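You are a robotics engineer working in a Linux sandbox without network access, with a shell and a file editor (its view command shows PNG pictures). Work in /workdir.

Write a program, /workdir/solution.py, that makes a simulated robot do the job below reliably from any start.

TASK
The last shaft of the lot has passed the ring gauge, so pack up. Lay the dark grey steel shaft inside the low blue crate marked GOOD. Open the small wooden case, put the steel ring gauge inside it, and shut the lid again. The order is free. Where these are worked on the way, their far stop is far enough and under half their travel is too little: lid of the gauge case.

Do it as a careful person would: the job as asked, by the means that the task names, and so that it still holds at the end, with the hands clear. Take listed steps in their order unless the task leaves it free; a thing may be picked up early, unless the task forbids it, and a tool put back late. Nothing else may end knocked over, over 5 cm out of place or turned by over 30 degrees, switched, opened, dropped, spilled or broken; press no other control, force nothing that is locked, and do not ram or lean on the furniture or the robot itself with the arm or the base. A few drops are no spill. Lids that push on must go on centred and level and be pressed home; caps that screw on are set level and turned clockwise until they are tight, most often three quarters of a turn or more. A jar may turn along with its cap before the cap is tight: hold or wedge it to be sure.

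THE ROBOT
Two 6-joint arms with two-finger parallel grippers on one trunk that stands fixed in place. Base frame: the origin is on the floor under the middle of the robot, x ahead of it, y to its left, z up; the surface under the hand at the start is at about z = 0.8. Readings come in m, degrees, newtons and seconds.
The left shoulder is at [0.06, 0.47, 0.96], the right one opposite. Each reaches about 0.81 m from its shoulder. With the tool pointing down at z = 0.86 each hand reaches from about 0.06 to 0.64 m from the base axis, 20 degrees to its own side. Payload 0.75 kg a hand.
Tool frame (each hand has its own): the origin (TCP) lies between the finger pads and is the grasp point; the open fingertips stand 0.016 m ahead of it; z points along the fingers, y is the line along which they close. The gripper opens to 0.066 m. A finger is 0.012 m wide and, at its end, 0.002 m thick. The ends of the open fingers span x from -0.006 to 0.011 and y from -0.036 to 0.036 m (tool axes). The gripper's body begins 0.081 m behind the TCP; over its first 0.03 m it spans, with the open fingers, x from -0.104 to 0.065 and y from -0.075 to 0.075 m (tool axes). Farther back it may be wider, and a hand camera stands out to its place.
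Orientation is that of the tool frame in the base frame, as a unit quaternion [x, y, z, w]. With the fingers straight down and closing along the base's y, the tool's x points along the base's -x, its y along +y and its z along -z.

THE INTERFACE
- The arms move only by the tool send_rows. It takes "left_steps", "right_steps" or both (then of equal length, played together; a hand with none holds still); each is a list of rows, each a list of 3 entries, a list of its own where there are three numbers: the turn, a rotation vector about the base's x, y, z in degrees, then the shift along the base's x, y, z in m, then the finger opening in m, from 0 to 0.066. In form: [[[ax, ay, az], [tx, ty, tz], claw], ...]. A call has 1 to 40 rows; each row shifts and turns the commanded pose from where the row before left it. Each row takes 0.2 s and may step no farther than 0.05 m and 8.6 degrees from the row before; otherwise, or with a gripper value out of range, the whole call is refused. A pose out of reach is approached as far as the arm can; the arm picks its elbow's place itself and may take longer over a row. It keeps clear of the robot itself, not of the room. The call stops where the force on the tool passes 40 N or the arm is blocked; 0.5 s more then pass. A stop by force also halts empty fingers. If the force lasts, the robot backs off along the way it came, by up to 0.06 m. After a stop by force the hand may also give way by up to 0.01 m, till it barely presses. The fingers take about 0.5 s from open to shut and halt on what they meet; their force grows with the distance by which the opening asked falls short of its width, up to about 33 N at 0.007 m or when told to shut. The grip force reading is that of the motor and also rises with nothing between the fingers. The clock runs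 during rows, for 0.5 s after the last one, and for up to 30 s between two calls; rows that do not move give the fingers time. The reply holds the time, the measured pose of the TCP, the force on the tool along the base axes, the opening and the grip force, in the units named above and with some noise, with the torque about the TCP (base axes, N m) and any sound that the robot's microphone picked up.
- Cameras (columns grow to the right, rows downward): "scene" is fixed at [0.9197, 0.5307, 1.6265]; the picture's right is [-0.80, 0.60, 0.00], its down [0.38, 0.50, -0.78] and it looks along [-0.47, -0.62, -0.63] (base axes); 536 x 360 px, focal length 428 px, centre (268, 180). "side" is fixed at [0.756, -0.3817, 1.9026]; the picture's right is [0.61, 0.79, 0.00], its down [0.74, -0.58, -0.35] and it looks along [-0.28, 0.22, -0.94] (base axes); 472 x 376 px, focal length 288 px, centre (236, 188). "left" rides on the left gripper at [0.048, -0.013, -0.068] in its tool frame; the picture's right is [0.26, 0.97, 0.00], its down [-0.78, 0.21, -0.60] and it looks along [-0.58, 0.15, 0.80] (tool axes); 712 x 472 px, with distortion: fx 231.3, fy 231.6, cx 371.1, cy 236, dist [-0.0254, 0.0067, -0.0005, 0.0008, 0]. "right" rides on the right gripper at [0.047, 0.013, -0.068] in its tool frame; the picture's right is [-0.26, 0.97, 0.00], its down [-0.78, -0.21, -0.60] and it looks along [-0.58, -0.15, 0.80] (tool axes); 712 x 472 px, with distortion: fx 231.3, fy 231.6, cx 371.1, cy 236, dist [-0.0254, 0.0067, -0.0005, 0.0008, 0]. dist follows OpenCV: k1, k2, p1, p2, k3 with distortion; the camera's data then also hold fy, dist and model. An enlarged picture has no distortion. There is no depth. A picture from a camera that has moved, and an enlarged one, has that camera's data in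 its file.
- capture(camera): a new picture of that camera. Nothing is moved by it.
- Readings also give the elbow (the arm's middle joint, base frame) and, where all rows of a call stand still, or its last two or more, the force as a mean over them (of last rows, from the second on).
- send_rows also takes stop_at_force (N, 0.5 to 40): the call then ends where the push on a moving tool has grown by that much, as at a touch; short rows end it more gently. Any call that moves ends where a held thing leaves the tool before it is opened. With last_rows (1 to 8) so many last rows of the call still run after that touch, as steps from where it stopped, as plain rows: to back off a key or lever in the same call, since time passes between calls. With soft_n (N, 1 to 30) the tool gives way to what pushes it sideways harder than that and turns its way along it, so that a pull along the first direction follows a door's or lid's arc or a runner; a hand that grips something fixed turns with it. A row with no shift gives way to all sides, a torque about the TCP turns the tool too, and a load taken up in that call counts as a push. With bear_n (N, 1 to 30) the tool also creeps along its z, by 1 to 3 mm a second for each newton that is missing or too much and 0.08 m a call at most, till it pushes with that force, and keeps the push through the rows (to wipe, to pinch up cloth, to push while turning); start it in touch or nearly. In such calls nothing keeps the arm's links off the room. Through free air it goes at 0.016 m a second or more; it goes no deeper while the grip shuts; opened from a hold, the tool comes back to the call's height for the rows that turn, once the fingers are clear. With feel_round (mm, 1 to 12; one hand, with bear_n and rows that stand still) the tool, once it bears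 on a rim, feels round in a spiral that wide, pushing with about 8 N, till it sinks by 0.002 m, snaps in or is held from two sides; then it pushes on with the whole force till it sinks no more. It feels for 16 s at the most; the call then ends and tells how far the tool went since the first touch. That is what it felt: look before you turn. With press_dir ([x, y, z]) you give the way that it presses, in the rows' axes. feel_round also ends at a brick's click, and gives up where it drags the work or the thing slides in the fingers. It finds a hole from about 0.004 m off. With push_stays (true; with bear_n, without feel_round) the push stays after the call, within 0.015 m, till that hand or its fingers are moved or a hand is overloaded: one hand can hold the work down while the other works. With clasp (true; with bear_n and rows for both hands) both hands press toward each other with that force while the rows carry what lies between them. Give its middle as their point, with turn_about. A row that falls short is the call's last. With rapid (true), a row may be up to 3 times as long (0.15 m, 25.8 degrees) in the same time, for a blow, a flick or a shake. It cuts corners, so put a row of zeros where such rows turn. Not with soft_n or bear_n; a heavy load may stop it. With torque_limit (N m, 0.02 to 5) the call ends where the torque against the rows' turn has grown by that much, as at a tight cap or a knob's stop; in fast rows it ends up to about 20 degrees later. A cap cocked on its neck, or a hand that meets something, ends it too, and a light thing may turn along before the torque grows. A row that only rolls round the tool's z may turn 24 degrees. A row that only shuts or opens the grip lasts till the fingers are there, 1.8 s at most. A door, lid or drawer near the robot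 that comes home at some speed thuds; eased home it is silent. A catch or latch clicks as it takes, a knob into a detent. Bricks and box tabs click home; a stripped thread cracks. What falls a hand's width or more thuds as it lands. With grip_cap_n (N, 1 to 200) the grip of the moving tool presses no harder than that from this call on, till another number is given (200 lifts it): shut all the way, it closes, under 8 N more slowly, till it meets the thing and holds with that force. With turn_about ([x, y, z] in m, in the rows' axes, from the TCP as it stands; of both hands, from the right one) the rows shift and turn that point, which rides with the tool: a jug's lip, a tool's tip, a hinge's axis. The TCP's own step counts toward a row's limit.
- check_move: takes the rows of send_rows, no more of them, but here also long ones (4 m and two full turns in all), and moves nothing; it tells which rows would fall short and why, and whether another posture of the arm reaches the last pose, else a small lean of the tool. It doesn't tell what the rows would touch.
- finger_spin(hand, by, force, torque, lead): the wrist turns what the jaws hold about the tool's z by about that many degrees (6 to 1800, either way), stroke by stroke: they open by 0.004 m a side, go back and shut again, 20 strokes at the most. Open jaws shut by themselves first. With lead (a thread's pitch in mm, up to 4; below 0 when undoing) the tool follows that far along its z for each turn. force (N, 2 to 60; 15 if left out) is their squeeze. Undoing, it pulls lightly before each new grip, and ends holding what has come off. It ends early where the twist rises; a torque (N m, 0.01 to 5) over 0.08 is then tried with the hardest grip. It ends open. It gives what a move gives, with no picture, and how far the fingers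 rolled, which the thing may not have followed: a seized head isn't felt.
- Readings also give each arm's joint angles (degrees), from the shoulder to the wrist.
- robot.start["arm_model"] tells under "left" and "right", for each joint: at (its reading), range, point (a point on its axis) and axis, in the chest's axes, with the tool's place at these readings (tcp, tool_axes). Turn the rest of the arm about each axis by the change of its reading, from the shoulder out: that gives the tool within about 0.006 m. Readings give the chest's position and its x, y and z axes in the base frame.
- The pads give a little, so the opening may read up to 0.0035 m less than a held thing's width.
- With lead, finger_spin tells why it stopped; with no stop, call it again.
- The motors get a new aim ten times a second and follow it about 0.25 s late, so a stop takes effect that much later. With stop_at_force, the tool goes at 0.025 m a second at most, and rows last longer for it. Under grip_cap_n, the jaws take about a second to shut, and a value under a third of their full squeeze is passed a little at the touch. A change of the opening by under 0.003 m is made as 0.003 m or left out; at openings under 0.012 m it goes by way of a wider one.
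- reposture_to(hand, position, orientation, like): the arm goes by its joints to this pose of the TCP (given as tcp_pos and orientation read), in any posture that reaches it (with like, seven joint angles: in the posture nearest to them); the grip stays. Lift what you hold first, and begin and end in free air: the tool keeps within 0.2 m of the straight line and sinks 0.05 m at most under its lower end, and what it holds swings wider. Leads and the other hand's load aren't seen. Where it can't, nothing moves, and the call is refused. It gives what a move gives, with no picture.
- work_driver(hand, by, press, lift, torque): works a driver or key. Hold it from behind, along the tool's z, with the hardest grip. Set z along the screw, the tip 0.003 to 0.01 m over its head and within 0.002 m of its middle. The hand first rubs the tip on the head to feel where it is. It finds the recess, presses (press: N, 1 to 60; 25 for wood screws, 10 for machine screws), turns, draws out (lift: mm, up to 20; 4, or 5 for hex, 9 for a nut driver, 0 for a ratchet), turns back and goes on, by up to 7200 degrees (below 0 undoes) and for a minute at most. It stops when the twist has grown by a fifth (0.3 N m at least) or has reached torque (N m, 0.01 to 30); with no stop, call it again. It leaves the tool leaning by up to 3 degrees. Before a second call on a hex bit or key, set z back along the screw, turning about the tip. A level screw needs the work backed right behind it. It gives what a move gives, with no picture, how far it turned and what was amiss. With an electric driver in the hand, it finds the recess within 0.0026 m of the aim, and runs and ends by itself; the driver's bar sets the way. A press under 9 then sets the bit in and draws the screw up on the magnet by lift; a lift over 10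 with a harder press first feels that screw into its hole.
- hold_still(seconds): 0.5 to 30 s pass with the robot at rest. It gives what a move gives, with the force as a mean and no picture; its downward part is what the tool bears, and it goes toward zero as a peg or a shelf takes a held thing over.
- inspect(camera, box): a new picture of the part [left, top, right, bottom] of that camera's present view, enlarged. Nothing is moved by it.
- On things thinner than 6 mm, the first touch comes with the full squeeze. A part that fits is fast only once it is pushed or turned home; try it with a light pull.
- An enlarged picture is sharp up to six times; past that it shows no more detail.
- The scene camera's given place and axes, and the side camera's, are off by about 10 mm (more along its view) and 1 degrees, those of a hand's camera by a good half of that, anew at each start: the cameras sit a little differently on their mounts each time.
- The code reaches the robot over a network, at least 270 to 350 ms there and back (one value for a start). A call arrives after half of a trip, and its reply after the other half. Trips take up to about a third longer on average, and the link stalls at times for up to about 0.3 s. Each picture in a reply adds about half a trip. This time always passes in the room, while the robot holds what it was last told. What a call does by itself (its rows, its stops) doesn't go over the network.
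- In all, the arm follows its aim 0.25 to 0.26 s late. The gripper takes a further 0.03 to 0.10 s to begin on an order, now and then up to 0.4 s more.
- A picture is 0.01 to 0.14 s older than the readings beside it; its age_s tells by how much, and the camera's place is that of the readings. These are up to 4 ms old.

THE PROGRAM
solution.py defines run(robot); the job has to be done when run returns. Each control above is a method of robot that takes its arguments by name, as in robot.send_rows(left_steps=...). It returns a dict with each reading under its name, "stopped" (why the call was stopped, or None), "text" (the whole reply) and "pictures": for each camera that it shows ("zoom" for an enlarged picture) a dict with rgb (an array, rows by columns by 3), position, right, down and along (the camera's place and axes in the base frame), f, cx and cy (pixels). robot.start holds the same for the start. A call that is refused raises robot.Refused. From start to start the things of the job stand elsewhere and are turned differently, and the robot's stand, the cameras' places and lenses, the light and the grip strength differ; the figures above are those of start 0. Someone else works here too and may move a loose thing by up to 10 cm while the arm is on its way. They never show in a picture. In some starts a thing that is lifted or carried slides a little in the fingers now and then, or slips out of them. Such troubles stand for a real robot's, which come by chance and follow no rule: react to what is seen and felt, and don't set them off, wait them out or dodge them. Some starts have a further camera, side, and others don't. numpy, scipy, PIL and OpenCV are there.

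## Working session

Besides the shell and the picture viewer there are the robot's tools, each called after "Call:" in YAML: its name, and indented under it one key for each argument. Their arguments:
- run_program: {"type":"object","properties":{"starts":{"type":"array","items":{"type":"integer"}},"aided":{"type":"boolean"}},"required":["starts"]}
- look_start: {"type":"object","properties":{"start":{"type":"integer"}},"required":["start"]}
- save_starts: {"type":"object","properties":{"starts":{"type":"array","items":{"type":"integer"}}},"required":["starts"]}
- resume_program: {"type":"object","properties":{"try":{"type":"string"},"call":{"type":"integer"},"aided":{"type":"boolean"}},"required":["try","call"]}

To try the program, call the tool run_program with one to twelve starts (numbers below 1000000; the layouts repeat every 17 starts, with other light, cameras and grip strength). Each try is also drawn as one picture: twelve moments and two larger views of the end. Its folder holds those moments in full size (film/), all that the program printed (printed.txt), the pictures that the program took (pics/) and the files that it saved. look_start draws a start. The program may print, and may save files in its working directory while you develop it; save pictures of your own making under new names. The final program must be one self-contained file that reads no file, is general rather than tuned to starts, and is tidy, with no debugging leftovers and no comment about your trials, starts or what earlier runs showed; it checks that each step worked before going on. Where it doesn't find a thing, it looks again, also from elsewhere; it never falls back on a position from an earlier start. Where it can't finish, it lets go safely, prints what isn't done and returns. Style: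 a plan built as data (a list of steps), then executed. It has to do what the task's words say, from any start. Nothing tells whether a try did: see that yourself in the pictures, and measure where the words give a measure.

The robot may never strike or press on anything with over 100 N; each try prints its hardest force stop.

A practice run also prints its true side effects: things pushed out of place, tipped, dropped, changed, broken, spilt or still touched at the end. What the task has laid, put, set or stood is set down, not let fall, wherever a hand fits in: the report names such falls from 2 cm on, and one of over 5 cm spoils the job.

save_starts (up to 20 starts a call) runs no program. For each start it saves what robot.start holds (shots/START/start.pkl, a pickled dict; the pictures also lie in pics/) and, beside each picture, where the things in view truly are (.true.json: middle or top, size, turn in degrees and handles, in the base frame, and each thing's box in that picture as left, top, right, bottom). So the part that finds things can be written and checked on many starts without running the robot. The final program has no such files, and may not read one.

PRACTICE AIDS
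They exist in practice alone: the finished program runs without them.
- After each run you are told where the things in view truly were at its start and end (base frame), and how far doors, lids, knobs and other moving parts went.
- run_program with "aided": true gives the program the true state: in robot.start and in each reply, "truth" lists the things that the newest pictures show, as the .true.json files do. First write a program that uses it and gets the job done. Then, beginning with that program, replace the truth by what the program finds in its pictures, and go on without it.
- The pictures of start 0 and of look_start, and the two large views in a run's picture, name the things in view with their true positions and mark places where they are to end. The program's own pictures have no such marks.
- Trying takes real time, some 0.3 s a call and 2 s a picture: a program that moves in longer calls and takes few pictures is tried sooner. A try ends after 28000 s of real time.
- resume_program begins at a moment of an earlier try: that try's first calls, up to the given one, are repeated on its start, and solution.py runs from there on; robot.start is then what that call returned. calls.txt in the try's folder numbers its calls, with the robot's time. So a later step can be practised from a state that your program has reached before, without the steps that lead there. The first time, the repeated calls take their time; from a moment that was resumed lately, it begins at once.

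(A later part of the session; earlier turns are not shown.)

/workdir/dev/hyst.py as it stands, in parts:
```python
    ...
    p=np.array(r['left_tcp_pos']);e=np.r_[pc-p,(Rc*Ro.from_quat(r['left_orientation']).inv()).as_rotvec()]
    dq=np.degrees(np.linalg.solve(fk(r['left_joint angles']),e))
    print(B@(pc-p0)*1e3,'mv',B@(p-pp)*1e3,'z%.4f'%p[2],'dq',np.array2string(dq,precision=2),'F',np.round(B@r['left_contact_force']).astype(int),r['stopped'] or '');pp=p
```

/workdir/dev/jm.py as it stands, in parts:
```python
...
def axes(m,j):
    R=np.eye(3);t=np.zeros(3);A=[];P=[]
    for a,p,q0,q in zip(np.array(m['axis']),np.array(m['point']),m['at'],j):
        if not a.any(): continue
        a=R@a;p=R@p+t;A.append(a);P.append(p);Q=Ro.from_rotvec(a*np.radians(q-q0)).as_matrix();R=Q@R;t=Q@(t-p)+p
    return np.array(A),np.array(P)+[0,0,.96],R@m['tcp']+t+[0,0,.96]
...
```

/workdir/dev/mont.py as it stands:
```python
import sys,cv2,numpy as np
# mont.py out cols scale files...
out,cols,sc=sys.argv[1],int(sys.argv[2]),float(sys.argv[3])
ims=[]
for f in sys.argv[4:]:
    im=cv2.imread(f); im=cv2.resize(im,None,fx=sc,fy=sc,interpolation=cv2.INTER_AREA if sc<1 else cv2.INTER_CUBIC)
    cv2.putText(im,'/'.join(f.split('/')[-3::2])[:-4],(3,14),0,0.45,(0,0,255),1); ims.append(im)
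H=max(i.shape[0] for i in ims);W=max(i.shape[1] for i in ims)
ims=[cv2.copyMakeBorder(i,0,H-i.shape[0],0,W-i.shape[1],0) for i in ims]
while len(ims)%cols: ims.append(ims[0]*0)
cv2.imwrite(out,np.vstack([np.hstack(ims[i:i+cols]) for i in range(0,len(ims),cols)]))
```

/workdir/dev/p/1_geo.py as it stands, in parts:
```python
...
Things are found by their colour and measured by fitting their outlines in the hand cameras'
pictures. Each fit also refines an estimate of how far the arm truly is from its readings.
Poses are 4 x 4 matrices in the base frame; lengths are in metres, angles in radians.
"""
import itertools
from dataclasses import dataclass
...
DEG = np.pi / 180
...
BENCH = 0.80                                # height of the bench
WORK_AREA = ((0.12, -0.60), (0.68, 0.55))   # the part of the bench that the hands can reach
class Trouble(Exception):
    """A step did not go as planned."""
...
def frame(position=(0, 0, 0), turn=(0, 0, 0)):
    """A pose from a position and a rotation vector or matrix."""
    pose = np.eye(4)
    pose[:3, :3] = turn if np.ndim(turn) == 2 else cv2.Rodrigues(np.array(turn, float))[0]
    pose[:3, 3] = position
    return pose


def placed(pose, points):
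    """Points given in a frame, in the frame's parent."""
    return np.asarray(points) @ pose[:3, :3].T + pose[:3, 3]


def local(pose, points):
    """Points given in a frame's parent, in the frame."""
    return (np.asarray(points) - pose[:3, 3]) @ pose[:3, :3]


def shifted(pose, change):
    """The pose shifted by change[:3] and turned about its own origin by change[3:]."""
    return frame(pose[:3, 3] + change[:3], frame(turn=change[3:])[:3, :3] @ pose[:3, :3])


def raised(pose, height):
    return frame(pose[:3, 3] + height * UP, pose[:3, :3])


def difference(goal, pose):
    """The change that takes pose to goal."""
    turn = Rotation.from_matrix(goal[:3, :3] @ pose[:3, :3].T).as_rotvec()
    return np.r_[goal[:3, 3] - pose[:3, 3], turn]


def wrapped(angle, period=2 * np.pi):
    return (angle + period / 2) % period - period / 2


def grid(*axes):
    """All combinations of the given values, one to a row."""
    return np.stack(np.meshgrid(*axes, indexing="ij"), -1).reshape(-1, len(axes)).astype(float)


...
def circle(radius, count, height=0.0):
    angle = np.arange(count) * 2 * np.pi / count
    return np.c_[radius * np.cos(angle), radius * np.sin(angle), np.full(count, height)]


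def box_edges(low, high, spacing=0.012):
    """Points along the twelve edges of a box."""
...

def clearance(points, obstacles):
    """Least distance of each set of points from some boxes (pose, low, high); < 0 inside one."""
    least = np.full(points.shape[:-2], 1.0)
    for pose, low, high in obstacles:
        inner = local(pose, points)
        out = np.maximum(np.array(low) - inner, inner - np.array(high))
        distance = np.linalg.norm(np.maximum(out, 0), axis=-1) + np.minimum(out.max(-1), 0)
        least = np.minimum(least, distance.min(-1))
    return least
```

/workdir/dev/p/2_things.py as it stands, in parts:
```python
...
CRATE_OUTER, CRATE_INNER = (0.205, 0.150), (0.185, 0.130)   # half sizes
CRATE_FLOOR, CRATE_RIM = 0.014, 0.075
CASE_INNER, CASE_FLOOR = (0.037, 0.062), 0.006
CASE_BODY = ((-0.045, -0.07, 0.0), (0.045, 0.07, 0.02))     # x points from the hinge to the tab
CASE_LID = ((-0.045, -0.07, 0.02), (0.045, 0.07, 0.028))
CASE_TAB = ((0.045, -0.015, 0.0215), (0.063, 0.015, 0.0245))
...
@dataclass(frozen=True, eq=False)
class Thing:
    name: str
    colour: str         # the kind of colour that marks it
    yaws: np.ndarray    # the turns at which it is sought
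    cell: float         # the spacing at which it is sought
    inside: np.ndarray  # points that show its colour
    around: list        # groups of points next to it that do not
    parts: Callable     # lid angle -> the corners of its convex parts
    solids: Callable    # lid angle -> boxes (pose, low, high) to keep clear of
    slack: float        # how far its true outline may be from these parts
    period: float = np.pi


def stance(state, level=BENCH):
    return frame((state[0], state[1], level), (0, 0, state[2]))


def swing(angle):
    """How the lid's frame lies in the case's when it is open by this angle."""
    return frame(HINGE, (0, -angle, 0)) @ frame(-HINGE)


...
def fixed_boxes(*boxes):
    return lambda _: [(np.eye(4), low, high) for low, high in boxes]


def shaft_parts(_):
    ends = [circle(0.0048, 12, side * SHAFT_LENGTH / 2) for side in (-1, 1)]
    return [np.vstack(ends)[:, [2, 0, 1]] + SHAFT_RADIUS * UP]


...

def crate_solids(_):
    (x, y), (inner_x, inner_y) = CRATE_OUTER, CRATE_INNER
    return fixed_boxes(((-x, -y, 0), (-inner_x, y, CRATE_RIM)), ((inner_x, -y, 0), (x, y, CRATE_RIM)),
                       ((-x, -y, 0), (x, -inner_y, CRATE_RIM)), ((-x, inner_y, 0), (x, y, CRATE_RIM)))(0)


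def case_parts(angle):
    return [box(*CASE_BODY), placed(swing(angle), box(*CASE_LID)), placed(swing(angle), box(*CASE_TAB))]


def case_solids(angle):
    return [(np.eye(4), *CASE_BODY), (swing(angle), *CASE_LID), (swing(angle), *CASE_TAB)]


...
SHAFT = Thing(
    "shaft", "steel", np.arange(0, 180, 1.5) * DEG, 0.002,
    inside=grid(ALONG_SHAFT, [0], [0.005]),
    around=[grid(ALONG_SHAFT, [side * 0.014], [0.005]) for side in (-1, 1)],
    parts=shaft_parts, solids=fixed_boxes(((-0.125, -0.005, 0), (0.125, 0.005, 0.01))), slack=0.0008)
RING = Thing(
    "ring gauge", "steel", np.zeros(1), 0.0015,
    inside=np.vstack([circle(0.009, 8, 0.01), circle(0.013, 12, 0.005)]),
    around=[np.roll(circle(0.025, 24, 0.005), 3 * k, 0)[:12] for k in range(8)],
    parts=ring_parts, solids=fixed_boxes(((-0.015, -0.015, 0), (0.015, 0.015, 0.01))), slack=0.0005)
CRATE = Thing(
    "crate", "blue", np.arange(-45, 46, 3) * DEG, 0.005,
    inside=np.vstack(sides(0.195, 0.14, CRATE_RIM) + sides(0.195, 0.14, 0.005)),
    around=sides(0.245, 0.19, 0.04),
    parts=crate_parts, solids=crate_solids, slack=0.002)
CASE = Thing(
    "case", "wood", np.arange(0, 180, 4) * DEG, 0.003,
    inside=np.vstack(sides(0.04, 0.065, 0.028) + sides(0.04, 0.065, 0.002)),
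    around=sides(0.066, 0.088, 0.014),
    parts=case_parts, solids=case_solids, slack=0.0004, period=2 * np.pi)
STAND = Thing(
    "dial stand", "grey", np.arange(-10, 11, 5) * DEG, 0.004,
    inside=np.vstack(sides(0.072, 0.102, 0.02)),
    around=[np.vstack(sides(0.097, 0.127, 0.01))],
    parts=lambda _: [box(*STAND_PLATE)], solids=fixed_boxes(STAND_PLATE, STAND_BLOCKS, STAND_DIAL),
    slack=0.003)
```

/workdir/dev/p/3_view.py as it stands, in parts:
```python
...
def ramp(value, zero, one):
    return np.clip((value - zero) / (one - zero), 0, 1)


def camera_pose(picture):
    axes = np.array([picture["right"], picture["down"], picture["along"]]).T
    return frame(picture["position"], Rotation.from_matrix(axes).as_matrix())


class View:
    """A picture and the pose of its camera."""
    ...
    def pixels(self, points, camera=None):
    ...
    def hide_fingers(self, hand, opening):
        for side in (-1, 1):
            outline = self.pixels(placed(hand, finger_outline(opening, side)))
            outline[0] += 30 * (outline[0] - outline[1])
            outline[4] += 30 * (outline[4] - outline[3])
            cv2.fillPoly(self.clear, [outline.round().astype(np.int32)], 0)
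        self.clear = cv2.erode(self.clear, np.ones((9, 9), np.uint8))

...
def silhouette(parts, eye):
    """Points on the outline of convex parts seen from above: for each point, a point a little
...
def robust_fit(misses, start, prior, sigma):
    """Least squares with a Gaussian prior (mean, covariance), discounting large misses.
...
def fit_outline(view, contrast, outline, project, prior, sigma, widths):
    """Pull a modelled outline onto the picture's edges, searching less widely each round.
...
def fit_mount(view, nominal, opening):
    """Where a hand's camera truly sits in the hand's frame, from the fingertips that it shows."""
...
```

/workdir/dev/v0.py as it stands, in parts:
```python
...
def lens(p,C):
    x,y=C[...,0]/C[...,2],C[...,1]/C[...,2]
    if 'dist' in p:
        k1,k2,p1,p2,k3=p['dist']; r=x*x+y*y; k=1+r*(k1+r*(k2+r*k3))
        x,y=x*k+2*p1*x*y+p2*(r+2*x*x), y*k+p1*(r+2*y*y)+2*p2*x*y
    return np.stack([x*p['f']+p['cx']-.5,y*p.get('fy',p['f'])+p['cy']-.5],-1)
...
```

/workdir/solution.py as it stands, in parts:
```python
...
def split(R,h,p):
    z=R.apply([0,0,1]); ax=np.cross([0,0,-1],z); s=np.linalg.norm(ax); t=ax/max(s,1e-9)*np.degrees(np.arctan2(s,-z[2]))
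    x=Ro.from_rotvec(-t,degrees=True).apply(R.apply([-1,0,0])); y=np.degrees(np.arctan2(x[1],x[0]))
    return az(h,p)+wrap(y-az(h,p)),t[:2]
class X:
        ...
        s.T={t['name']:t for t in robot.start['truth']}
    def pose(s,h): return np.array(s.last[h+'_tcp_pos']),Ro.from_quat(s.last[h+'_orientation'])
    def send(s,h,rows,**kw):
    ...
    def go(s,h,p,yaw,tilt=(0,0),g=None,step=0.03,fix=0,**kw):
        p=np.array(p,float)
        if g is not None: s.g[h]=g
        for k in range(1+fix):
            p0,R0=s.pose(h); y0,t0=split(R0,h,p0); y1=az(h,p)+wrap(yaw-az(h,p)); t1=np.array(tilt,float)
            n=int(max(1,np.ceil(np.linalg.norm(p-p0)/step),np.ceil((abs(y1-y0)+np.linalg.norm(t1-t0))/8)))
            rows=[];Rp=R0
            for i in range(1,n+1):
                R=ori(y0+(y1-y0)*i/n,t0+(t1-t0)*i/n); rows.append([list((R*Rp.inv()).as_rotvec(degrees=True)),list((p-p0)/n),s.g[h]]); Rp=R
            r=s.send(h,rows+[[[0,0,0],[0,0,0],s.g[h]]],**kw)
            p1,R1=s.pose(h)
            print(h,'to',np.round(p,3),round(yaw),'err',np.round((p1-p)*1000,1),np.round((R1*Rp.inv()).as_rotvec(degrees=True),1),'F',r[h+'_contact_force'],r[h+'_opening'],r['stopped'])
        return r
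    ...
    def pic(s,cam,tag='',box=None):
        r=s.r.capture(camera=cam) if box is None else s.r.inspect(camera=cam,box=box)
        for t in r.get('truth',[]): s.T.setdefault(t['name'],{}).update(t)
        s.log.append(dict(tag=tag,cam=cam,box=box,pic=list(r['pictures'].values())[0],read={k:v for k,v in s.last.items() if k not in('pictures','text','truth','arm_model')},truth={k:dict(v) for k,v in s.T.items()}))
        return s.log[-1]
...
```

```bash
cd /workdir/dev/p; python3 - <<'E'
import re
s=open('1_geo.py').read()
a=s.index('def raised('); b=s.index('def difference(')
s=s[:a]+s[b:]
a=s.index('def clearance(')
s=s[:a]+'''def clearance(points, obstacles):
    """The distance of each point from the nearest of some boxes (pose, low, high); < 0 inside."""
    least = np.ones(points.shape[:-1])
    for pose, low, high in obstacles:
        inner = local(pose, points)
        out = np.maximum(np.array(low) - inner, inner - np.array(high))
        least = np.minimum(least, np.linalg.norm(np.maximum(out, 0), axis=-1) + np.minimum(out.max(-1), 0))
    return least


'''
open('1_geo.py','w').write(s)
s=open('2_things.py').read()
a=s.index('def crate_solids('); b=s.index('def case_parts(')
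s=s[:a]+s[b:]
s=s.replace('''def shaft_parts(_):''','''def walls(outer, inner, height):
    (x, y), (inner_x, inner_y) = outer, inner
    return [((-x, -y, 0), (-inner_x, y, height)), ((inner_x, -y, 0), (x, y, height)),
            ((-x, -y, 0), (x, -inner_y, height)), ((-x, inner_y, 0), (x, y, height))]


def shaft_parts(_):''')
s=s.replace('''    return [(np.eye(4), *CASE_BODY), (swing(angle), *CASE_LID), (swing(angle), *CASE_TAB)]''','''    body = [(np.eye(4), *wall) for wall in walls(CASE_BODY[1][:2], CASE_INNER, CASE_BODY[1][2])]
    return body + [(swing(angle), *CASE_LID), (swing(angle), *CASE_TAB)]''')
s=s.replace("solids=crate_solids, slack=0.002)","solids=fixed_boxes(*walls(CRATE_OUTER, CRATE_INNER, CRATE_RIM)), slack=0.002)")
open('2_things.py','w').write(s)
E
cat > 4_arm.py <<'E'
# ---------------------------------------------------------------- the estimate

class Belief:
    """One Gaussian estimate over several groups of values."""

    def __init__(self):
        self.slots, self.mean, self.covariance = {}, np.zeros(0), np.zeros((0, 0))

    def __contains__(self, key):
        return key in self.slots

    def __getitem__(self, key):
        return self.mean[self.slots[key]]

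    def renew(self, key, mean, sigmas):
        """Replace all that was known of one group."""
        if key not in self.slots:
            self.slots[key] = len(self.mean) + np.arange(len(sigmas))
            self.mean, self.covariance = (np.pad(old, (0, len(sigmas))) for old in (self.mean, self.covariance))
        slot = self.slots[key]
        self.mean[slot] = mean
        self.covariance[slot] = self.covariance[:, slot] = 0
        self.covariance[slot, slot] = np.square(sigmas)

    def marginal(self, keys):
        slot = np.concatenate([self.slots[key] for key in keys])
        return self.mean[slot], self.covariance[np.ix_(slot, slot)]

    def absorb(self, keys, mean, covariance):
        """Take over a better estimate of some groups, and what follows from it for the others."""
        slot = np.concatenate([self.slots[key] for key in keys])
        old_mean, old_covariance = self.marginal(keys)
        gain = np.linalg.solve(old_covariance, self.covariance[slot]).T
        self.mean = self.mean + gain @ (mean - old_mean)
        self.covariance = self.covariance + gain @ (covariance - old_covariance) @ gain.T


# ---------------------------------------------------------------- the arms
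# An aim is a hand's (x, y, z, yaw, roll, pitch). With no angles the fingers point down and close
# along y; pitch leans them ahead, about the line along which they close.

OPEN = 0.066
DOWN = np.diag([-1.0, 1.0, -1.0])
WRIST = 0.216           # from the fingertips back to the wrist's centre
REACH = 0.588           # from the shoulder to the wrist's centre, with a little to spare
TWIST = 160 * DEG       # how far the hand can turn from the arm's plane
PLAY = np.array([0.15, 1.15, 0.42, 0.05, 0.2, 0.1]) * DEG   # by so much the joints trail their commands
STEADY_ERROR = [2 * DEG] * 6 + [0.003] * 3                  # of the joints' readings and the arm's base
POSTURE_ERROR = [0.0012] * 3 + [0.4 * DEG] * 3              # what these leave of the hand's error
GRIPPER = np.vstack([box_edges(low, high) for low, high in (
    ((-0.042, -0.076, -0.116), (0.028, 0.076, -0.090)),     # rail
    ((0.028, -0.025, -0.116), (0.064, 0.025, -0.088)),      # hand camera
    ((-0.118, -0.027, -0.155), (-0.050, 0.027, -0.113)),    # bracket
    ((-0.035, -0.035, -0.250), (0.035, 0.035, -0.116)))])   # wrist


def gripper_points(opening):
    """Points on the gripper's surface, in the hand's frame."""
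    depth, ahead, outer, side = grid(np.arange(0, 0.09, 0.008), (0, 1), (0, 1), (-1, 1)).T
    x = np.where(ahead, np.maximum(-0.0055 - 0.38 * depth, -0.032), np.minimum(0.0055 + 0.28 * depth, 0.025))
    y = side * (opening / 2 + outer * np.minimum(0.002 + 0.43 * depth, 0.026))
    return np.vstack([GRIPPER, np.c_[x, y, -depth]])


def turn_at(aims):
    angles = np.reshape(aims, (-1, 6))[:, 3:] * (1, 1, -1)
    return (Rotation.from_euler("ZXY", angles).as_matrix() @ DOWN).reshape(np.shape(aims)[:-1] + (3, 3))


def carried(aims, points):
    """Where points of the hand's frame lie at each aim."""
    return np.asarray(points) @ np.swapaxes(turn_at(aims), -1, -2) + np.asarray(aims)[..., None, :3]


def backed(aims, distance, aside=0.0):
    """The aims drawn back along the fingers, and aside toward the hand's camera."""
    return np.concatenate([carried(aims, [(aside, 0, -distance)])[..., 0, :], aims[..., 3:]], -1)


def lifted(aims, height):
    return aims + np.array([0, 0, height, 0, 0, 0])


def aims_on(state, aims):
    """Aims given in a thing's frame, in the base frame."""
    aims = np.asarray(aims, float)
    return np.concatenate([placed(stance(state), aims[..., :3]), aims[..., 3:] + (state[2], 0, 0)], -1)


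class Arm:
    """One arm: where its hand truly is, and how to get it somewhere."""

    def __init__(self, robot, side, belief):
        self.robot, self.side, self.belief = robot, side, belief
        model = robot.start["arm_model"][side]
        chest = frame(robot.start["chest position"], np.transpose(robot.start["chest axes"]))
        self.turning = np.any(model["axis"], axis=1)
        self.axes = np.array(model["axis"])[self.turning] @ chest[:3, :3].T
        self.pivots = placed(chest, model["point"])[self.turning]
        self.zero = np.radians(model["at"])[self.turning]
        self.home = chest @ frame(model["tcp"], Rotation.from_matrix(np.transpose(model["tool_axes"])).as_matrix()) @ TIPS
        self.shoulder = self.pivots[1]
        self.errors = ((side, "steady"), (side, "posture"))
        belief.renew(self.errors[0], 0, STEADY_ERROR)
        belief.renew(self.errors[1], 0, POSTURE_ERROR)
        self.read(robot.start)
        self.lag = np.zeros(6)
        self.claw, self.load, self.parked = OPEN, None, False
        self.stated_mount = self.mount = None

    def forward(self, joints):
        """The hand's pose at these joint angles, and how it changes with each."""
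        motion, lines = np.eye(4), []
        for axis, pivot, angle in zip(self.axes, self.pivots, joints - self.zero):
            lines.append((motion[:3, :3] @ axis, placed(motion, pivot)))
            turn = cv2.Rodrigues(axis * angle)[0]
            motion = motion @ frame(pivot - turn @ pivot, turn)
        pose, (axes, pivots) = motion @ self.home, np.swapaxes(lines, 0, 1)
        return pose, np.vstack([np.cross(axes, pose[:3, 3] - pivots).T, axes.T])

    def inverse(self, goal, joints):
        for _ in range(5):
            pose, slopes = self.forward(joints)
            joints = joints + np.linalg.solve(slopes.T @ slopes + 1e-5 * np.eye(6), slopes.T @ difference(goal, pose))
        return joints

    def read(self, reply):
        tool = frame(reply[self.side + "_tcp_pos"], Rotation.from_quat(reply[self.side + "_orientation"]).as_matrix())
        self.joints = self.inverse(tool @ TIPS, np.radians(reply[self.side + "_joint angles"])[self.turning])
        self.opening = reply[self.side + "_opening"]

    def hand(self, errors=None):
        """The hand's true pose, given the errors of the readings."""
        errors = self.belief.marginal(self.errors)[0] if errors is None else errors
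        return shifted(self.forward(self.joints + errors[:6])[0], errors[9:15] + np.r_[errors[6:9], 0, 0, 0])

    def joints_for(self, aim, near):
        errors = self.belief.marginal(self.errors)[0]
        goal = shifted(frame(aim[:3], turn_at(aim)), -errors[9:15] - np.r_[errors[6:9], 0, 0, 0])
        return self.inverse(goal, near + errors[:6]) - errors[:6]

    def aim(self):
        hand = self.hand()
        return np.r_[hand[:3, 3], Rotation.from_matrix(hand[:3, :3] @ DOWN).as_euler("ZXY") * (1, 1, -1)]

    def posture(self, aims):
        """For each aim, the wrist's place from the shoulder, and the hand's turn from the arm's plane."""
        wrist = backed(aims, WRIST)[..., :3] - self.shoulder
        return wrist, wrapped(aims[..., 3] - np.arctan2(wrist[..., 1], wrist[..., 0]))

    def strain(self, aims):
        """How awkward each aim is for this arm; infinite where it is out of reach."""
        wrist, twist = self.posture(aims)
        stretch = np.linalg.norm(wrist, axis=-1)
        cost = (np.hypot(aims[..., 4], aims[..., 5]) / (25 * DEG)) ** 2 + ramp(stretch, 0.56, REACH) ** 2
        return np.where((stretch < REACH) & (np.abs(twist) < TWIST), cost + 0.3 * (twist / TWIST) ** 2, np.inf)

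    def way(self, *corners):
        """Short steps along straight lines from aim to aim, drawn in where they are out of reach."""
        corners = np.array(corners)
        wrist, twist = self.posture(corners)
        corners[:, 3] = np.arctan2(wrist[:, 1], wrist[:, 0]) + twist
        steps = []
        for start, end in zip(corners, corners[1:]):
            count = max(np.linalg.norm((end - start)[:3]) / 0.02, np.linalg.norm((end - start)[3:]) / (5 * DEG))
            steps.extend(np.linspace(start, end, int(count) + 2)[1:])
        steps = np.array(steps)
        wrist = self.posture(steps)[0]
        allowed = np.sqrt(np.maximum((REACH + 0.008) ** 2 - wrist[:, 2] ** 2, 0))
        steps[:, :2] -= wrist[:, :2] * np.maximum(1 - allowed / np.linalg.norm(wrist[:, :2], axis=1), 0)[:, None]
        return steps

    def send(self, changes, **options):
        """Send changes of the tool's pose; returns why the robot stopped, if it did."""
        rows = [[np.degrees(change[3:]).tolist(), change[:3].tolist(), self.claw] for change in changes]
        for first in range(0, len(rows), 40):
            reply = self.robot.send_rows(**{self.side + "_steps": rows[first:first + 40]}, **options)
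            self.read(reply)
            if reply["stopped"]:
                return reply["stopped"]
        return None

    def follow(self, aims, **options):
        """Move through aims, leading each joint by its play; returns why the robot stopped, if it did."""
        start = joints = self.joints
        lag, changes, untip = self.lag, [], np.linalg.inv(TIPS)
        for aim in self.way(self.aim(), *aims):
            before, ahead = joints + lag, self.joints_for(aim, joints)
            lag, joints = np.clip(lag + 15 * (ahead - joints), -PLAY, PLAY), ahead
            change = difference(self.forward(joints + lag)[0] @ untip, self.forward(before)[0] @ untip)
            count = int(max(np.linalg.norm(change[:3]) / 0.045, np.linalg.norm(change[3:]) / (8 * DEG))) + 1
            changes += [change / count] * count
        stopped = self.send(changes + [np.zeros(6)], **options)
        trailing = np.clip(joints + lag - self.joints, -PLAY, PLAY)
        self.lag = np.zeros(6) if stopped else np.where(np.abs(self.joints - start) > 0.1 * DEG, lag, trailing)
        self.parked = False
        return stopped

    def move(self, *aims, within=0.006):
        """Move through aims, and go on till the fingertips are near enough to the last one."""
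        for _ in range(3):
            stopped = self.follow(aims)
            if stopped:
                raise Trouble(f"the {self.side} arm was stopped: {stopped}")
            aims = self.way(aims[-1], aims[-1])
            if np.linalg.norm(self.aim()[:3] - aims[-1, :3]) < within:
                break

    def grip(self, opening, force=200):
        self.claw = opening
        self.send([np.zeros(6)] * 2, grip_cap_n=force)

    def calibrate(self):
        """Find how the camera truly sits on the hand."""
        picture = self.robot.capture(camera=self.side)["pictures"][self.side]
        self.stated_mount = np.linalg.inv(self.forward(self.joints)[0]) @ camera_pose(picture)
        self.mount, share = fit_mount(View(picture, camera_pose(picture)), self.stated_mount, self.opening)
        return share

    def view(self):
        picture = self.robot.capture(camera=self.side)["pictures"][self.side]
        self.joints = self.inverse(camera_pose(picture) @ np.linalg.inv(self.stated_mount), self.joints)
        view = View(picture, self.hand() @ self.mount)
        view.hide_fingers(self.hand(), self.opening)
        return view


E
cat > 5_job.py <<'E'
# ---------------------------------------------------------------- the job

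BENCH_SOLID = (np.eye(4), (-1, -2, 0), (2, 2, BENCH - 0.006))
SIGHT = {SHAFT: 0.17, RING: 0.13, CASE: 0.16, CRATE: 0.24}
AREAS = {CRATE: ((0.5, -0.7), (1.0, 0.3)), STAND: ((0.5, -0.3), (0.8, 0.4))}
FREEDOM = {SHAFT: (0.03, 0.03, 0.2, 1e-3), RING: (0.03, 0.03, 1e-3, 1e-3), CASE: (0.03, 0.03, 0.2, 0.15),
           CRATE: (0.03, 0.03, 0.2, 1e-3), STAND: (0.03, 0.03, 0.2, 1e-3)}
HELD = {SHAFT: (0.005, 0.012), RING: (0.026, 0.035)}
GAPE = {SHAFT: 0.04, RING: 0.06}
PINCH = np.array([0.0565, 0.0, 0.023])


class Job:
    def __init__(self, robot):
        self.robot, self.belief = robot, Belief()
        self.arms = [Arm(robot, side, self.belief) for side in ("left", "right")]
        self.seen = set()

    # -------- planning

    def obstacles(self, without=None, lid=None):
        boxes = [BENCH_SOLID]
        for thing in (SHAFT, RING, CASE, CRATE, STAND):
            if thing in self.belief and thing is not without:
                state = self.belief[thing]
                boxes += [(stance(state) @ pose, low, high)
                          for pose, low, high in thing.solids(state[3] if lid is None else lid)]
        return boxes

    def choose(self, arm, options, opening, obstacles, extra=0.0):
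        """The cost and number of the best option; each is a list of aims that the hand has to take."""
        points = gripper_points(opening)
        wanted = 0.003 - 0.25 * np.maximum(points[:, 2], -0.1)
        costs, best = arm.strain(options).max(1) + extra, (np.inf, 0)
        for k in np.argsort(costs):
            if costs[k] >= best[0]:
                break
            room = (clearance(carried(options[k], points), obstacles) / wanted).min()
            if room > 0.2:
                best = min(best, (costs[k] + 10 * max(1 - room, 0) ** 2, k))
        return best

    def nearest_arm(self, spot):
        return min(self.arms, key=lambda arm: np.linalg.norm(arm.shoulder[:2] - spot[:2]))

    # -------- moving

    def travel(self, arm, goal, within=0.006):
        """Go up, across and down, as low as clears everything."""
        for other in self.arms:
            if other is not arm and not other.parked and goal is not None:
                self.park(other)
        self.cross(arm, goal, within)

    def cross(self, arm, goal, within):
        start, obstacles = arm.aim(), self.obstacles(without=arm.load)
        points = gripper_points(arm.claw)
        if arm.load is not None:
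            points = np.vstack([points, arm.load_points])
        for height in np.arange(max(start[2], goal[2]), 1.14, 0.015):
            above = [lifted(aim, height - aim[2]) for aim in (start, goal)]
            if clearance(carried(arm.way(*above), points), obstacles).min() > 0.018:
                break
        arm.move(*above, goal, within=within)

    def park(self, arm):
        self.cross(arm, np.array([0.33, 0.9 * arm.shoulder[1], BENCH + 0.2, 0, 0, 0]), 0.03)
        arm.parked = True

    # -------- seeing

    def survey(self, things):
        """Look with the fixed cameras; returns for each thing the likely states, best first."""
        for arm in self.arms:
            if not arm.parked:
                self.park(arm)
        pictures = [self.robot.capture(camera=name)["pictures"][name]
                    for name in ("scene", "side") if name in self.robot.start["pictures"]]
        views = [View(picture, camera_pose(picture)) for picture in pictures]
        likely = {}
        for thing in things:
            hits = sorted((search(view, thing, AREAS.get(thing, WORK_AREA)) for view in views), key=lambda hit: -hit[0])
            likely[thing] = [state for score, state in hits if score > 0.4]
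        return likely

    def measure(self, arm, view, thing, guesses, level=BENCH):
        """Fit a thing's outline in a hand's view, from the best of some guesses; tells whether it fits."""
        def corners(values):
            return [placed(stance(values[15:19], level), part) for part in thing.parts(values[18])]

        def outline(values):
            return silhouette(corners(values), (arm.hand(values) @ arm.mount)[:3, 3])

        def project(values, weights):
            return view.pixels(weights @ np.vstack(corners(values)), arm.hand(values) @ arm.mount)

        keys, contrast = (*arm.errors, thing, "bias"), view.contrast(thing.colour)
        distance = np.linalg.norm(view.camera[:3, 3] - stance(guesses[0], level)[:3, 3])
        sigma = max(0.4, thing.slack * view.lens["f"] / distance)
        before = deepcopy(self.belief)
        before.renew(arm.errors[1], 0, POSTURE_ERROR)
        before.renew("bias", 0, [sigma])
        fits = []
        for guess in guesses:
            anew = deepcopy(before)
            anew.renew(thing, guess, FREEDOM[thing])
            fits.append((*fit_outline(view, contrast, outline, project, anew.marginal(keys), sigma, (9, 6, 4, 3, 2)), anew))
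        values, misses, share, chosen = max(fits, key=lambda fit: fit[2])
        self.report = dict(share=[round(fit[2], 2) for fit in fits], sigma=round(sigma, 2), outline=project(values, outline(values)[0]))
        if share < 0.6:
            return False
        values, covariance, cost = robust_fit(misses, values, chosen.marginal(keys), sigma)
        self.report["cost"] = round(cost, 1)
        if thing in before:
            stayed = robust_fit(misses, values, before.marginal(keys), sigma)
            self.report["stayed"] = round(stayed[2], 1)
            if stayed[2] < cost + 14:
                chosen, values, covariance = before, *stayed[:2]
        chosen.absorb(keys, values, covariance)
        vars(self.belief).update(vars(chosen))
        self.seen.add((arm, thing))
        return True

    def look(self, arm, thing, spot, level=BENCH):
        """Seek a thing round a spot with a hand's camera and measure it; tells whether it is there."""
        view = arm.view()
        if (arm, thing) in self.seen and self.measure(arm, view, thing, [self.belief[thing]], level):
            return True
        score, state = search(view, thing, (spot[:2] - 0.15, spot[:2] + 0.15), level)
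        self.score = score
        if thing in self.belief:
            state[2] = self.belief[thing][2] + wrapped(state[2] - self.belief[thing][2], np.pi)
        guesses = [state, state + (0, 0, np.pi, 0)] if thing is CASE else [state]
        return score > 0.3 and self.measure(arm, view, thing, guesses, level)

    def overlook(self, arm, spot, distance):
        azimuth = np.arctan2(*(spot[:2] - arm.shoulder[:2])[::-1])
        aims = backed(grid(spot[:1], spot[1:2], [BENCH], [azimuth], [0], np.arange(0, 60, 3) * DEG), distance, distance / 4)
        cost, k = self.choose(arm, aims[:, None], OPEN, self.obstacles())
        if cost == np.inf:
            return False
        self.travel(arm, aims[k], 0.02)
        return True

    def spots(self, thing):
        if thing in self.belief:
            yield self.belief[thing]
        yield from self.survey([thing])[thing]

    def find(self, thing, arm=None):
        for spot in self.spots(thing):
            looker = arm or self.nearest_arm(spot)
            if self.overlook(looker, spot, SIGHT[thing]) and self.look(looker, thing, spot):
                return
        raise Trouble(f"the {thing.name} was not found")

    def close_in(self, arm, thing, aim, distances):
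        """Come nearer to an aim in a thing's frame, measuring the thing anew at each distance."""
        for k, distance in enumerate(distances):
            state = self.belief[thing]
            goal = backed(aims_on(state, aim), distance)
            self.travel(arm, goal) if k == 0 else arm.move(goal, within=0.003)
            if not self.look(arm, thing, state):
                raise Trouble(f"the {thing.name} is no longer in sight")
            moved = difference(stance(self.belief[thing]), stance(state))
            if np.linalg.norm(moved[:3]) > 0.025 or abs(moved[5]) > 12 * DEG:
                raise Trouble(f"the {thing.name} has been moved")

    # -------- the steps

    def prepare(self):
        for arm in self.arms:
            self.park(arm)
            print(arm.side, arm.calibrate())
        for thing, states in self.survey((SHAFT, RING, CASE, CRATE, STAND)).items():
            if states:
                self.belief.renew(thing, states[0], FREEDOM[thing])

    def swing_lid(self, goal):
        self.find(CASE)
        state = self.belief[CASE]
        angles = np.linspace(state[3], goal, 9)
        arc = np.array([np.r_[placed(swing(angle), PINCH), 0, 0, 0] for angle in angles])
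        turns = grid([0], [0], [0], (0, np.pi), np.arange(-10, 11, 5) * DEG, np.arange(-30, 31, 5) * DEG)
        paths = backed(arc + turns[:, None], -0.004)
        options = aims_on(state, np.concatenate([paths[:, ::4], backed(paths[:, ::8], 0.03)], 1))
        extra = (turns[:, 4] / (5 * DEG)) ** 2
        (cost, k), arm = min(((self.choose(arm, options, 0.055, self.obstacles(lid=0), extra), arm) for arm in self.arms), key=lambda plan: plan[0])
        print("lid plan", arm.side, cost, np.degrees(turns[k, 3:]))
        if cost == np.inf:
            raise Trouble("the lid is out of reach")
        arm.grip(OPEN)
        self.close_in(arm, CASE, paths[k, 0], (0.05, 0.02))
        path = aims_on(self.belief[CASE], paths[k])
        arm.move(path[0], within=0.0015)
        arm.grip(0, 5)
        for aim in path[1:]:
            arm.follow([aim])
            if DEV: arm.view()
        arm.grip(0.055)
        arm.move(backed(arm.aim(), 0.04))
        arm.grip(OPEN)
        self.belief.renew(CASE, np.r_[self.belief[CASE][:3], goal], FREEDOM[CASE])
        self.look(arm, CASE, self.belief[CASE])


DEV = True


def run(robot):
    job = Job(robot)
    job.prepare()
    job.find(CRATE)
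    job.find(SHAFT)
    job.find(RING)
    job.swing_lid(103 * DEG)
    job.find(CASE)
    job.survey([])
    job.swing_lid(2 * DEG)
    job.find(CASE)
E
sed -i 's/^import itertools$/from copy import deepcopy/' 1_geo.py
cat > ../tail.py <<'E'


# ================= development only
import sys, pickle, os, traceback
np.set_printoptions(precision=1, suppress=True, linewidth=200)
TRUTH = {}
NAMES = {"shaft": "dark steel shaft", "ring gauge": "10 mm GO ring gauge", "case": "wooden gauge case", "crate": "crate for good shafts"}
class Rec:
    def __init__(s, r):
        s.r, s.start, s.Refused, s.log, s.n, s.last = r, r.start, r.Refused, [], 0, r.start
        s.note(r.start)
    def note(s, rep):
        for t in rep.get("truth", []): TRUTH.setdefault(t["name"], {}).update(t)
    def __getattr__(s, name):
        def call(**kw):
            rep = getattr(s.r, name)(**kw); s.note(rep); s.log.append((name, kw, rep))
            if name == "send_rows":
                s.last = rep
                for l in rep["text"].split("\n"):
                    if "short" in l or "sound" in l or "stop" in l: print("   !", l[:200])
            else: s.n += 1
            return rep
        return call
_follow, _measure, _grip, _run, _search = Arm.follow, Job.measure, Arm.grip, run, search
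def fa(a): return "[%.4f %.4f %.4f | %.0f %.0f %.0f]" % (*a[:3], *np.degrees(a[3:]))
def follow(s, aims, **kw):
    r = _follow(s, aims, **kw); e = s.aim() - aims[-1]; e[3:] = wrapped(e[3:]); L = s.robot.last
    print("  t%.0f" % L["time_s"], s.side[0], "->", fa(aims[-1]), "err", e[:3] * 1000, np.degrees(e[3:]), "F", np.round(L[s.side + "_contact_force"]).astype(int), "op %.1f" % (s.opening * 1000), kw or "", r or "")
    return r
def grip(s, *a, **kw):
    r = _grip(s, *a, **kw); L = s.robot.last
    print("  grip", s.side[0], a, "op %.1f" % (s.opening * 1000), "gf", L[s.side + "_grasp_force"], "F", np.round(L[s.side + "_contact_force"]).astype(int), fa(s.aim()), L["stopped"] or ""); return r
def search(view, thing, *a, **kw):
    r = _search(view, thing, *a, **kw); print("  search", thing.name, "%.2f" % r[0], np.round(r[1][:2] * 1000), "%.0f" % np.degrees(r[1][2])); return r
def measure(s, arm, view, thing, guesses, *a, **kw):
    r = _measure(s, arm, view, thing, guesses, *a, **kw); rep = dict(s.report); o = rep.pop("outline"); n = s.robot.n
    im = cv2.resize(view.lens["rgb"][..., ::-1], None, fx=2, fy=2, interpolation=cv2.INTER_CUBIC)
    for u, v in o: cv2.circle(im, (int(round(2 * u + .5)), int(round(2 * v + .5))), 1, (255, 0, 255) if r else (0, 0, 255), -1)
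    os.makedirs("ov", exist_ok=True); cv2.imwrite("ov/%02d_%s_%d.jpg" % (n, thing.name[:4], r), im)
    out = ""
    if r:
        b = s.belief[thing]; out = "at %s yaw %.1f lid %.1f" % (b[:2] * 1000, np.degrees(b[2]), np.degrees(b[3]))
        t = TRUTH.get(NAMES.get(thing.name))
        if t:
            out += " off %s" % ((b[:2] - (t.get("centre") or t["top"])[:2]) * 1000)
            if thing is not RING: out += " %.1f" % np.degrees(wrapped(b[2] - np.radians(t["yaw"] - (0 if thing is SHAFT else 90)), thing.period))
            if thing is CASE: out += " truelid %s" % TRUTH.get("lid of the gauge case", {}).get("now")
    print("MEASURE #%d" % n, arm.side[0], thing.name, r, *("%s %s" % (k, np.round(v, 2).tolist()) for k, v in rep.items()), out)
    return r
Arm.follow, Job.measure, Arm.grip = follow, measure, grip
def run(robot):
    class Tee:
        def __init__(s): s.f, s.o = open("out.txt", "w"), sys.stdout
        def write(s, x): s.f.write(x)
        def flush(s): s.f.flush()
    sys.stdout = t = Tee(); rec = Rec(robot)
    try: _run(rec)
    except Exception: print(traceback.format_exc()); t.o.write("EXCEPTION\n")
    finally:
        t.flush(); sys.stdout = t.o; pickle.dump((robot.start, rec.log), open("log.pkl", "wb"))
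E
cat > ../build.sh <<'E'
cd /workdir; cat dev/p/[0-9]_*.py > solution.py; [ "$1" = final ] || cat dev/tail.py >> solution.py; python3 -m py_compile solution.py && wc -l solution.py
E
sed -i 's/^class Thing:$/class Thing:/' 2_things.py
python3 - <<'E'
s=open('/workdir/dev/p/4_arm.py').read()
s=s.replace('''    def renew(self, key, mean, sigmas):''','''    def copy(self):
        other = Belief()
        other.slots, other.mean, other.covariance = dict(self.slots), self.mean.copy(), self.covariance.copy()
        return other

    def renew(self, key, mean, sigmas):''')
open('/workdir/dev/p/4_arm.py','w').write(s)
s=open('/workdir/dev/p/5_job.py').read()
s=s.replace('deepcopy(self.belief)','self.belief.copy()').replace('deepcopy(before)','before.copy()')
open('/workdir/dev/p/5_job.py','w').write(s)
E
sed -i '/^from copy import deepcopy$/d' 1_geo.py; bash ../build.sh
```

```text
927 solution.py
```

Call:
run_program:
  starts: [0]
  aided: true

```text
start 0: the program ran to its end; ended at 33 s after 15 calls; force stops 0; side effects: none; picture: runs/007_start0/film.png
truly, at the start (base frame, m): dark steel shaft middle [0.363, -0.212, 0.805], turned 70.0 degrees; crate for good shafts top [0.73, -0.27, 0.814], turned -90.0 degrees; lid of the gauge case middle [0.286, 0.155, 0.824], turned to -0.0 degrees (shut 0.0, open 105.0); 10 mm GO ring gauge middle [0.437, -0.021, 0.805], turned 125.0 degrees; gauge case top [0.286, 0.154, 0.806], turned 160.0 degrees; wooden gauge case middle [0.286, 0.154, 0.81], turned 160.0 degrees; dial arm middle [0.588, 0.066, 0.925], turned to -0.0 degrees (shut 0.0, open 100.0); dial plunger middle [0.575, 0.07, 0.874], slid to -0.0 (shut 0.0, open 0.008)
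truly, at the end (base frame, m): dark steel shaft middle [0.363, -0.212, 0.805], turned 70.0 degrees; crate for good shafts top [0.73, -0.27, 0.814], turned -90.0 degrees; lid of the gauge case middle [0.286, 0.155, 0.824], turned to -0.0 degrees (shut 0.0, open 105.0); 10 mm GO ring gauge middle [0.437, -0.021, 0.805], turned 125.0 degrees; gauge case top [0.286, 0.154, 0.806], turned 160.0 degrees; crate for good shafts middle [0.73, -0.27, 0.837], turned -90.0 degrees; steel shaft middle [0.885, -0.27, 0.819], turned -90.0 degrees; wooden gauge case middle [0.286, 0.154, 0.81], turned 160.0 degrees; steel shaft middle [0.895, -0.27, 0.819], turned -90.0 degrees; reject crate middle [0.62, -0.59, 0.837], turned -90.0 degrees; steel shaft middle [0.905, -0.27, 0.819], turned -90.0 degrees; dial arm middle [0.588, 0.066, 0.925], turned to -0.0 degrees (shut 0.0, open 100.0); steel shaft middle [0.651, 0.494, 0.805], turned 180.0 degrees; steel shaft middle [0.647, 0.525, 0.805], turned 180.0 degrees; steel shaft middle [0.66, 0.504, 0.805], turned 180.0 degrees; steel shaft middle [0.648, 0.545, 0.805], turned 180.0 degrees
truly, parts that move: lid of the gauge case turns from 0 (shut) to 105 (open) degrees: -0 at the start, -0 to -0 on the way, -0 at the end; dial arm turns from 0 (shut) to 100 (open) degrees: -0 at the start, -0 to -0 on the way, -0 at the end; dial plunger slides from 0 (shut) to 8 (open) mm: -0 at the start, -0 to -0 on the way, -0 at the end
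EXCEPTION
```

```bash
cd /workdir; cat runs/007_start0/out.txt
```

```text
  t5 l -> [0.3300 0.4229 1.0000 | 0 0 0] err [-1.1  0.2  1.9] [ 0.  -0.7 -0.5] F [2 0 7] op 66.0  
left 1.0
  t10 r -> [0.3300 -0.4231 1.0000 | 0 0 0] err [-1.4 -0.3  1.9] [-0.   0.7 -0.9] F [1 0 6] op 66.0  
right 1.0
  search shaft 0.84 [ 372. -192.] 70
  search shaft 0.79 [ 372. -202.] 69
  search ring gauge 0.99 [444.  -3.] 0
  search ring gauge 0.96 [447.  -7.] 0
  search case 0.45 [282. 162.] 68
  search case 0.93 [297. 171.] 68
  search crate 0.89 [ 740. -245.] 0
  search crate 1.00 [ 740. -260.] 0
  search dial stand 0.80 [616.  88.] 0
  search dial stand 0.95 [624.  80.] 0
  t18 r -> [0.6043 -0.3019 1.0026 | 17 0 21] err [  2.1  -0.4 -12. ] [ 0.1  0.1 -0.4] F [-21  -8  -7] op 66.0  
  search crate 0.42 [ 815. -255.] 3
MEASURE #5 r crate False share [0.57] sigma 1.21 
  t24 r -> [0.3300 -0.4231 1.0000 | 0 0 0] err [-0.5 -1.2 14.8] [-0.  -0.2  1.3] F [13  3  3] op 66.0  
  search crate 0.89 [ 740. -245.] 0
  search crate 1.00 [ 740. -260.] 0
  t30 r -> [0.6043 -0.3019 1.0026 | 17 0 21] err [-1.   1.7 -3.4] [ 0.1  0.3 -0.1] F [14  4  6] op 66.0  
  search crate 0.44 [ 810. -255.] 3
MEASURE #8 r crate False share [0.54] sigma 1.2 
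  t32 r -> [0.6052 -0.2896 1.0026 | 18 0 21] err [  2.2  -0.9 -13.1] [-0.   0.2 -1.1] F [-22  -8  -7] op 66.0  
  search crate 0.44 [ 810. -255.] 3
MEASURE #9 r crate False share [0.54] sigma 1.24 
Traceback (most recent call last):
  File "solution.py", line 924, in run
    try: _run(rec)
         ~~~~^^^^^
  File "solution.py", line 860, in run
    job.find(CRATE)
    ~~~~~~~~^^^^^^^
  File "solution.py", line 802, in find
    raise Trouble(f"the {thing.name} was not found")
<run_path>.Trouble: the crate was not found
```

```bash
cd /workdir; python3 dev/mont.py dev/a.png 1 0.6 runs/007_start0/ov/05*.jpg
```

```text
(no output)
```

View /workdir/dev/a.png

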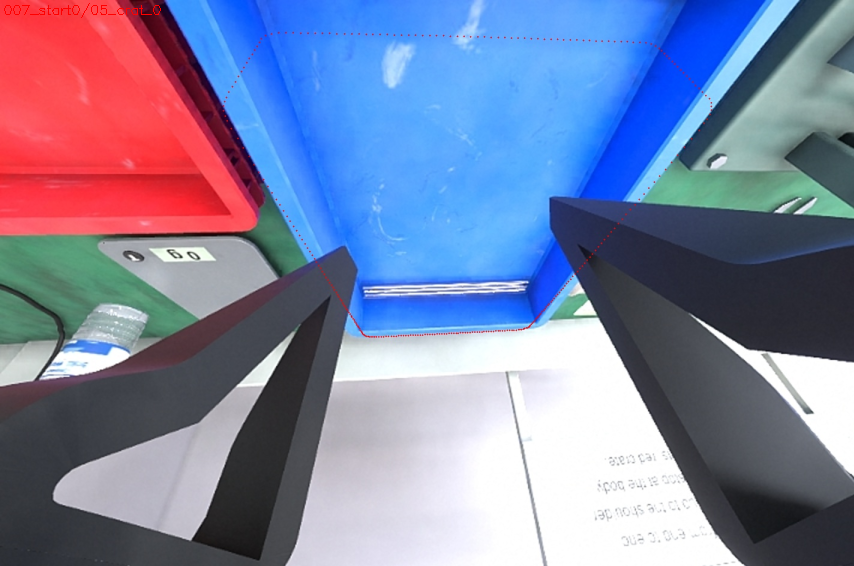

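```bash
cd /workdir; python3 - <<'E'
s=open('dev/p/5_job.py').read()
s=s.replace("SIGHT = {SHAFT: 0.17, RING: 0.13, CASE: 0.16, CRATE: 0.24}","SIGHT = {SHAFT: (0.17, 0.05), RING: (0.13, 0.02), CASE: (0.16, 0.04), CRATE: (0.22, 0.2)}")
s=s.replace("def overlook(self, arm, spot, distance):","def overlook(self, arm, spot, sight):").replace("np.arange(0, 60, 3) * DEG), distance, distance / 4)","np.arange(0, 60, 3) * DEG), *sight)")
open('dev/p/5_job.py','w').write(s)
s=open('dev/tail.py').read()
s=s.replace('''    r = _follow(s, aims, **kw); e =''','''    q0, l0 = s.joints, s.lag; r = _follow(s, aims, **kw); qg = s.joints_for(aims[-1], s.joints)
    if JOINTS: print("      dq", np.round(np.degrees(qg - q0)[:5], 2).tolist(), "miss", np.round(np.degrees(qg - s.joints), 2).tolist(), "lag", np.round(np.degrees(l0[1:3]), 2).tolist(), np.round(np.degrees(s.lag[1:3]), 2).tolist())
    e =''').replace("TRUTH = {}","TRUTH = {}; JOINTS = True")
open('dev/tail.py','w').write(s)
E
bash dev/build.sh
```

```text
929 solution.py
```

Call:
run_program:
  starts: [0]
  aided: true

```text
start 0: the program ran to its end; ended at 31 s after 15 calls; force stops 0; side effects: none; picture: runs/008_start0/film.png
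truly, at the start (base frame, m): dark steel shaft middle [0.363, -0.212, 0.805], turned 70.0 degrees; crate for good shafts top [0.73, -0.27, 0.814], turned -90.0 degrees; lid of the gauge case middle [0.286, 0.155, 0.824], turned to -0.0 degrees (shut 0.0, open 105.0); 10 mm GO ring gauge middle [0.437, -0.021, 0.805], turned 125.0 degrees; gauge case top [0.286, 0.154, 0.806], turned 160.0 degrees; wooden gauge case middle [0.286, 0.154, 0.81], turned 160.0 degrees; dial arm middle [0.588, 0.066, 0.925], turned to -0.0 degrees (shut 0.0, open 100.0); dial plunger middle [0.575, 0.07, 0.874], slid to -0.0 (shut 0.0, open 0.008)
truly, at the end (base frame, m): dark steel shaft middle [0.363, -0.212, 0.805], turned 70.0 degrees; crate for good shafts top [0.73, -0.27, 0.814], turned -90.0 degrees; lid of the gauge case middle [0.286, 0.155, 0.824], turned to -0.0 degrees (shut 0.0, open 105.0); 10 mm GO ring gauge middle [0.437, -0.021, 0.805], turned 125.0 degrees; gauge case top [0.286, 0.154, 0.806], turned 160.0 degrees; crate for good shafts middle [0.73, -0.27, 0.837], turned -90.0 degrees; wooden gauge case middle [0.286, 0.154, 0.81], turned 160.0 degrees; reject crate middle [0.62, -0.59, 0.837], turned -90.0 degrees; dial arm middle [0.588, 0.066, 0.925], turned to -0.0 degrees (shut 0.0, open 100.0); steel shaft middle [0.651, 0.494, 0.805], turned 180.0 degrees; steel shaft middle [0.647, 0.525, 0.805], turned 180.0 degrees; steel shaft middle [0.885, -0.27, 0.819], turned -90.0 degrees; steel shaft middle [0.66, 0.504, 0.805], turned 180.0 degrees; steel shaft middle [0.648, 0.545, 0.805], turned 180.0 degrees; steel shaft middle [0.647, 0.556, 0.805], turned 180.0 degrees; red-marked steel shaft middle [0.662, 0.515, 0.805], turned 180.0 degrees
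truly, parts that move: lid of the gauge case turns from 0 (shut) to 105 (open) degrees: -0 at the start, -0 to -0 on the way, -0 at the end; dial arm turns from 0 (shut) to 100 (open) degrees: -0 at the start, -0 to -0 on the way, -0 at the end; dial plunger slides from 0 (shut) to 8 (open) mm: -0 at the start, -0 to -0 on the way, -0 at the end
EXCEPTION
```

```bash
cd /workdir; grep -v "^  search" runs/008_start0/out.txt | cut -c1-170
```

```text
      dq [-41.39, -27.97, 41.2, -0.03, -13.94] miss [0.67, 0.07, 0.32, -0.76, -0.73, 0.79] lag [0.0, 0.0] [1.15, 0.42]
  t5 l -> [0.3300 0.4229 1.0000 | 0 0 0] err [-1.2  0.6  2. ] [ 0.  -0.7 -0.5] F [2 0 7] op 66.0  
left 1.0
      dq [-41.97, -30.54, 42.48, 0.06, -12.58] miss [0.69, -0.15, 0.58, -0.91, -0.98, 0.71] lag [0.0, 0.0] [1.15, 0.42]
  t11 r -> [0.3300 -0.4231 1.0000 | 0 0 0] err [-0.9 -0.1  2.3] [-0.1  0.8 -0.7] F [0 1 7] op 66.0  
right 1.0
      dq [8.09, 42.62, -57.07, -0.92, 10.89] miss [0.26, -0.2, -1.63, 0.02, 1.37, 0.36] lag [1.15, 0.42] [1.15, -0.42]
  t19 r -> [0.5382 -0.3224 1.0092 | 17 0 3] err [  0.5  -2.3 -10.2] [ 0.1 -0.  -0.5] F [-21  -7  -8] op 66.0  
MEASURE #5 r crate False share [0.35] sigma 1.01 
      dq [-7.28, -43.12, 56.47, 0.1, -10.84] miss [-0.09, 1.13, 1.13, -0.01, -0.97, 0.03] lag [1.15, -0.42] [-1.12, 0.42]
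  t24 r -> [0.3300 -0.4231 1.0000 | 0 0 0] err [ 0.5  0.6 11.2] [0.1 0.2 1.3] F [13  3  2] op 66.0  
      dq [7.31, 43.9, -56.52, -0.02, 10.9] miss [0.11, -0.42, -1.0, -0.05, 0.4, -0.38] lag [-1.12, 0.42] [0.38, 0.42]
  t28 r -> [0.5382 -0.3224 1.0092 | 17 0 3] err [-1.2 -1.2 -8.9] [-0.5  0.1 -1. ] F [-21  -8  -9] op 66.0  
MEASURE #8 r crate False share [0.55] sigma 1.0 
      dq [1.17, 0.74, -2.72, 0.03, 1.01] miss [0.03, -0.85, 0.47, -0.0, 0.28, 0.24] lag [0.38, 0.42] [1.15, -0.42]
  t31 r -> [0.5395 -0.3114 1.0092 | 18 0 3] err [ 3.2  0.8 -5. ] [ 0.2 -0.  -0.1] F [-10  -5  -2] op 66.0  
MEASURE #9 r crate False share [0.33] sigma 1.01 
Traceback (most recent call last):
  File "solution.py", line 926, in run
    try: _run(rec)
         ~~~~^^^^^
  File "solution.py", line 860, in run
    job.find(CRATE)
    ~~~~~~~~^^^^^^^
  File "solution.py", line 802, in find
    raise Trouble(f"the {thing.name} was not found")
<run_path>.Trouble: the crate was not found
```

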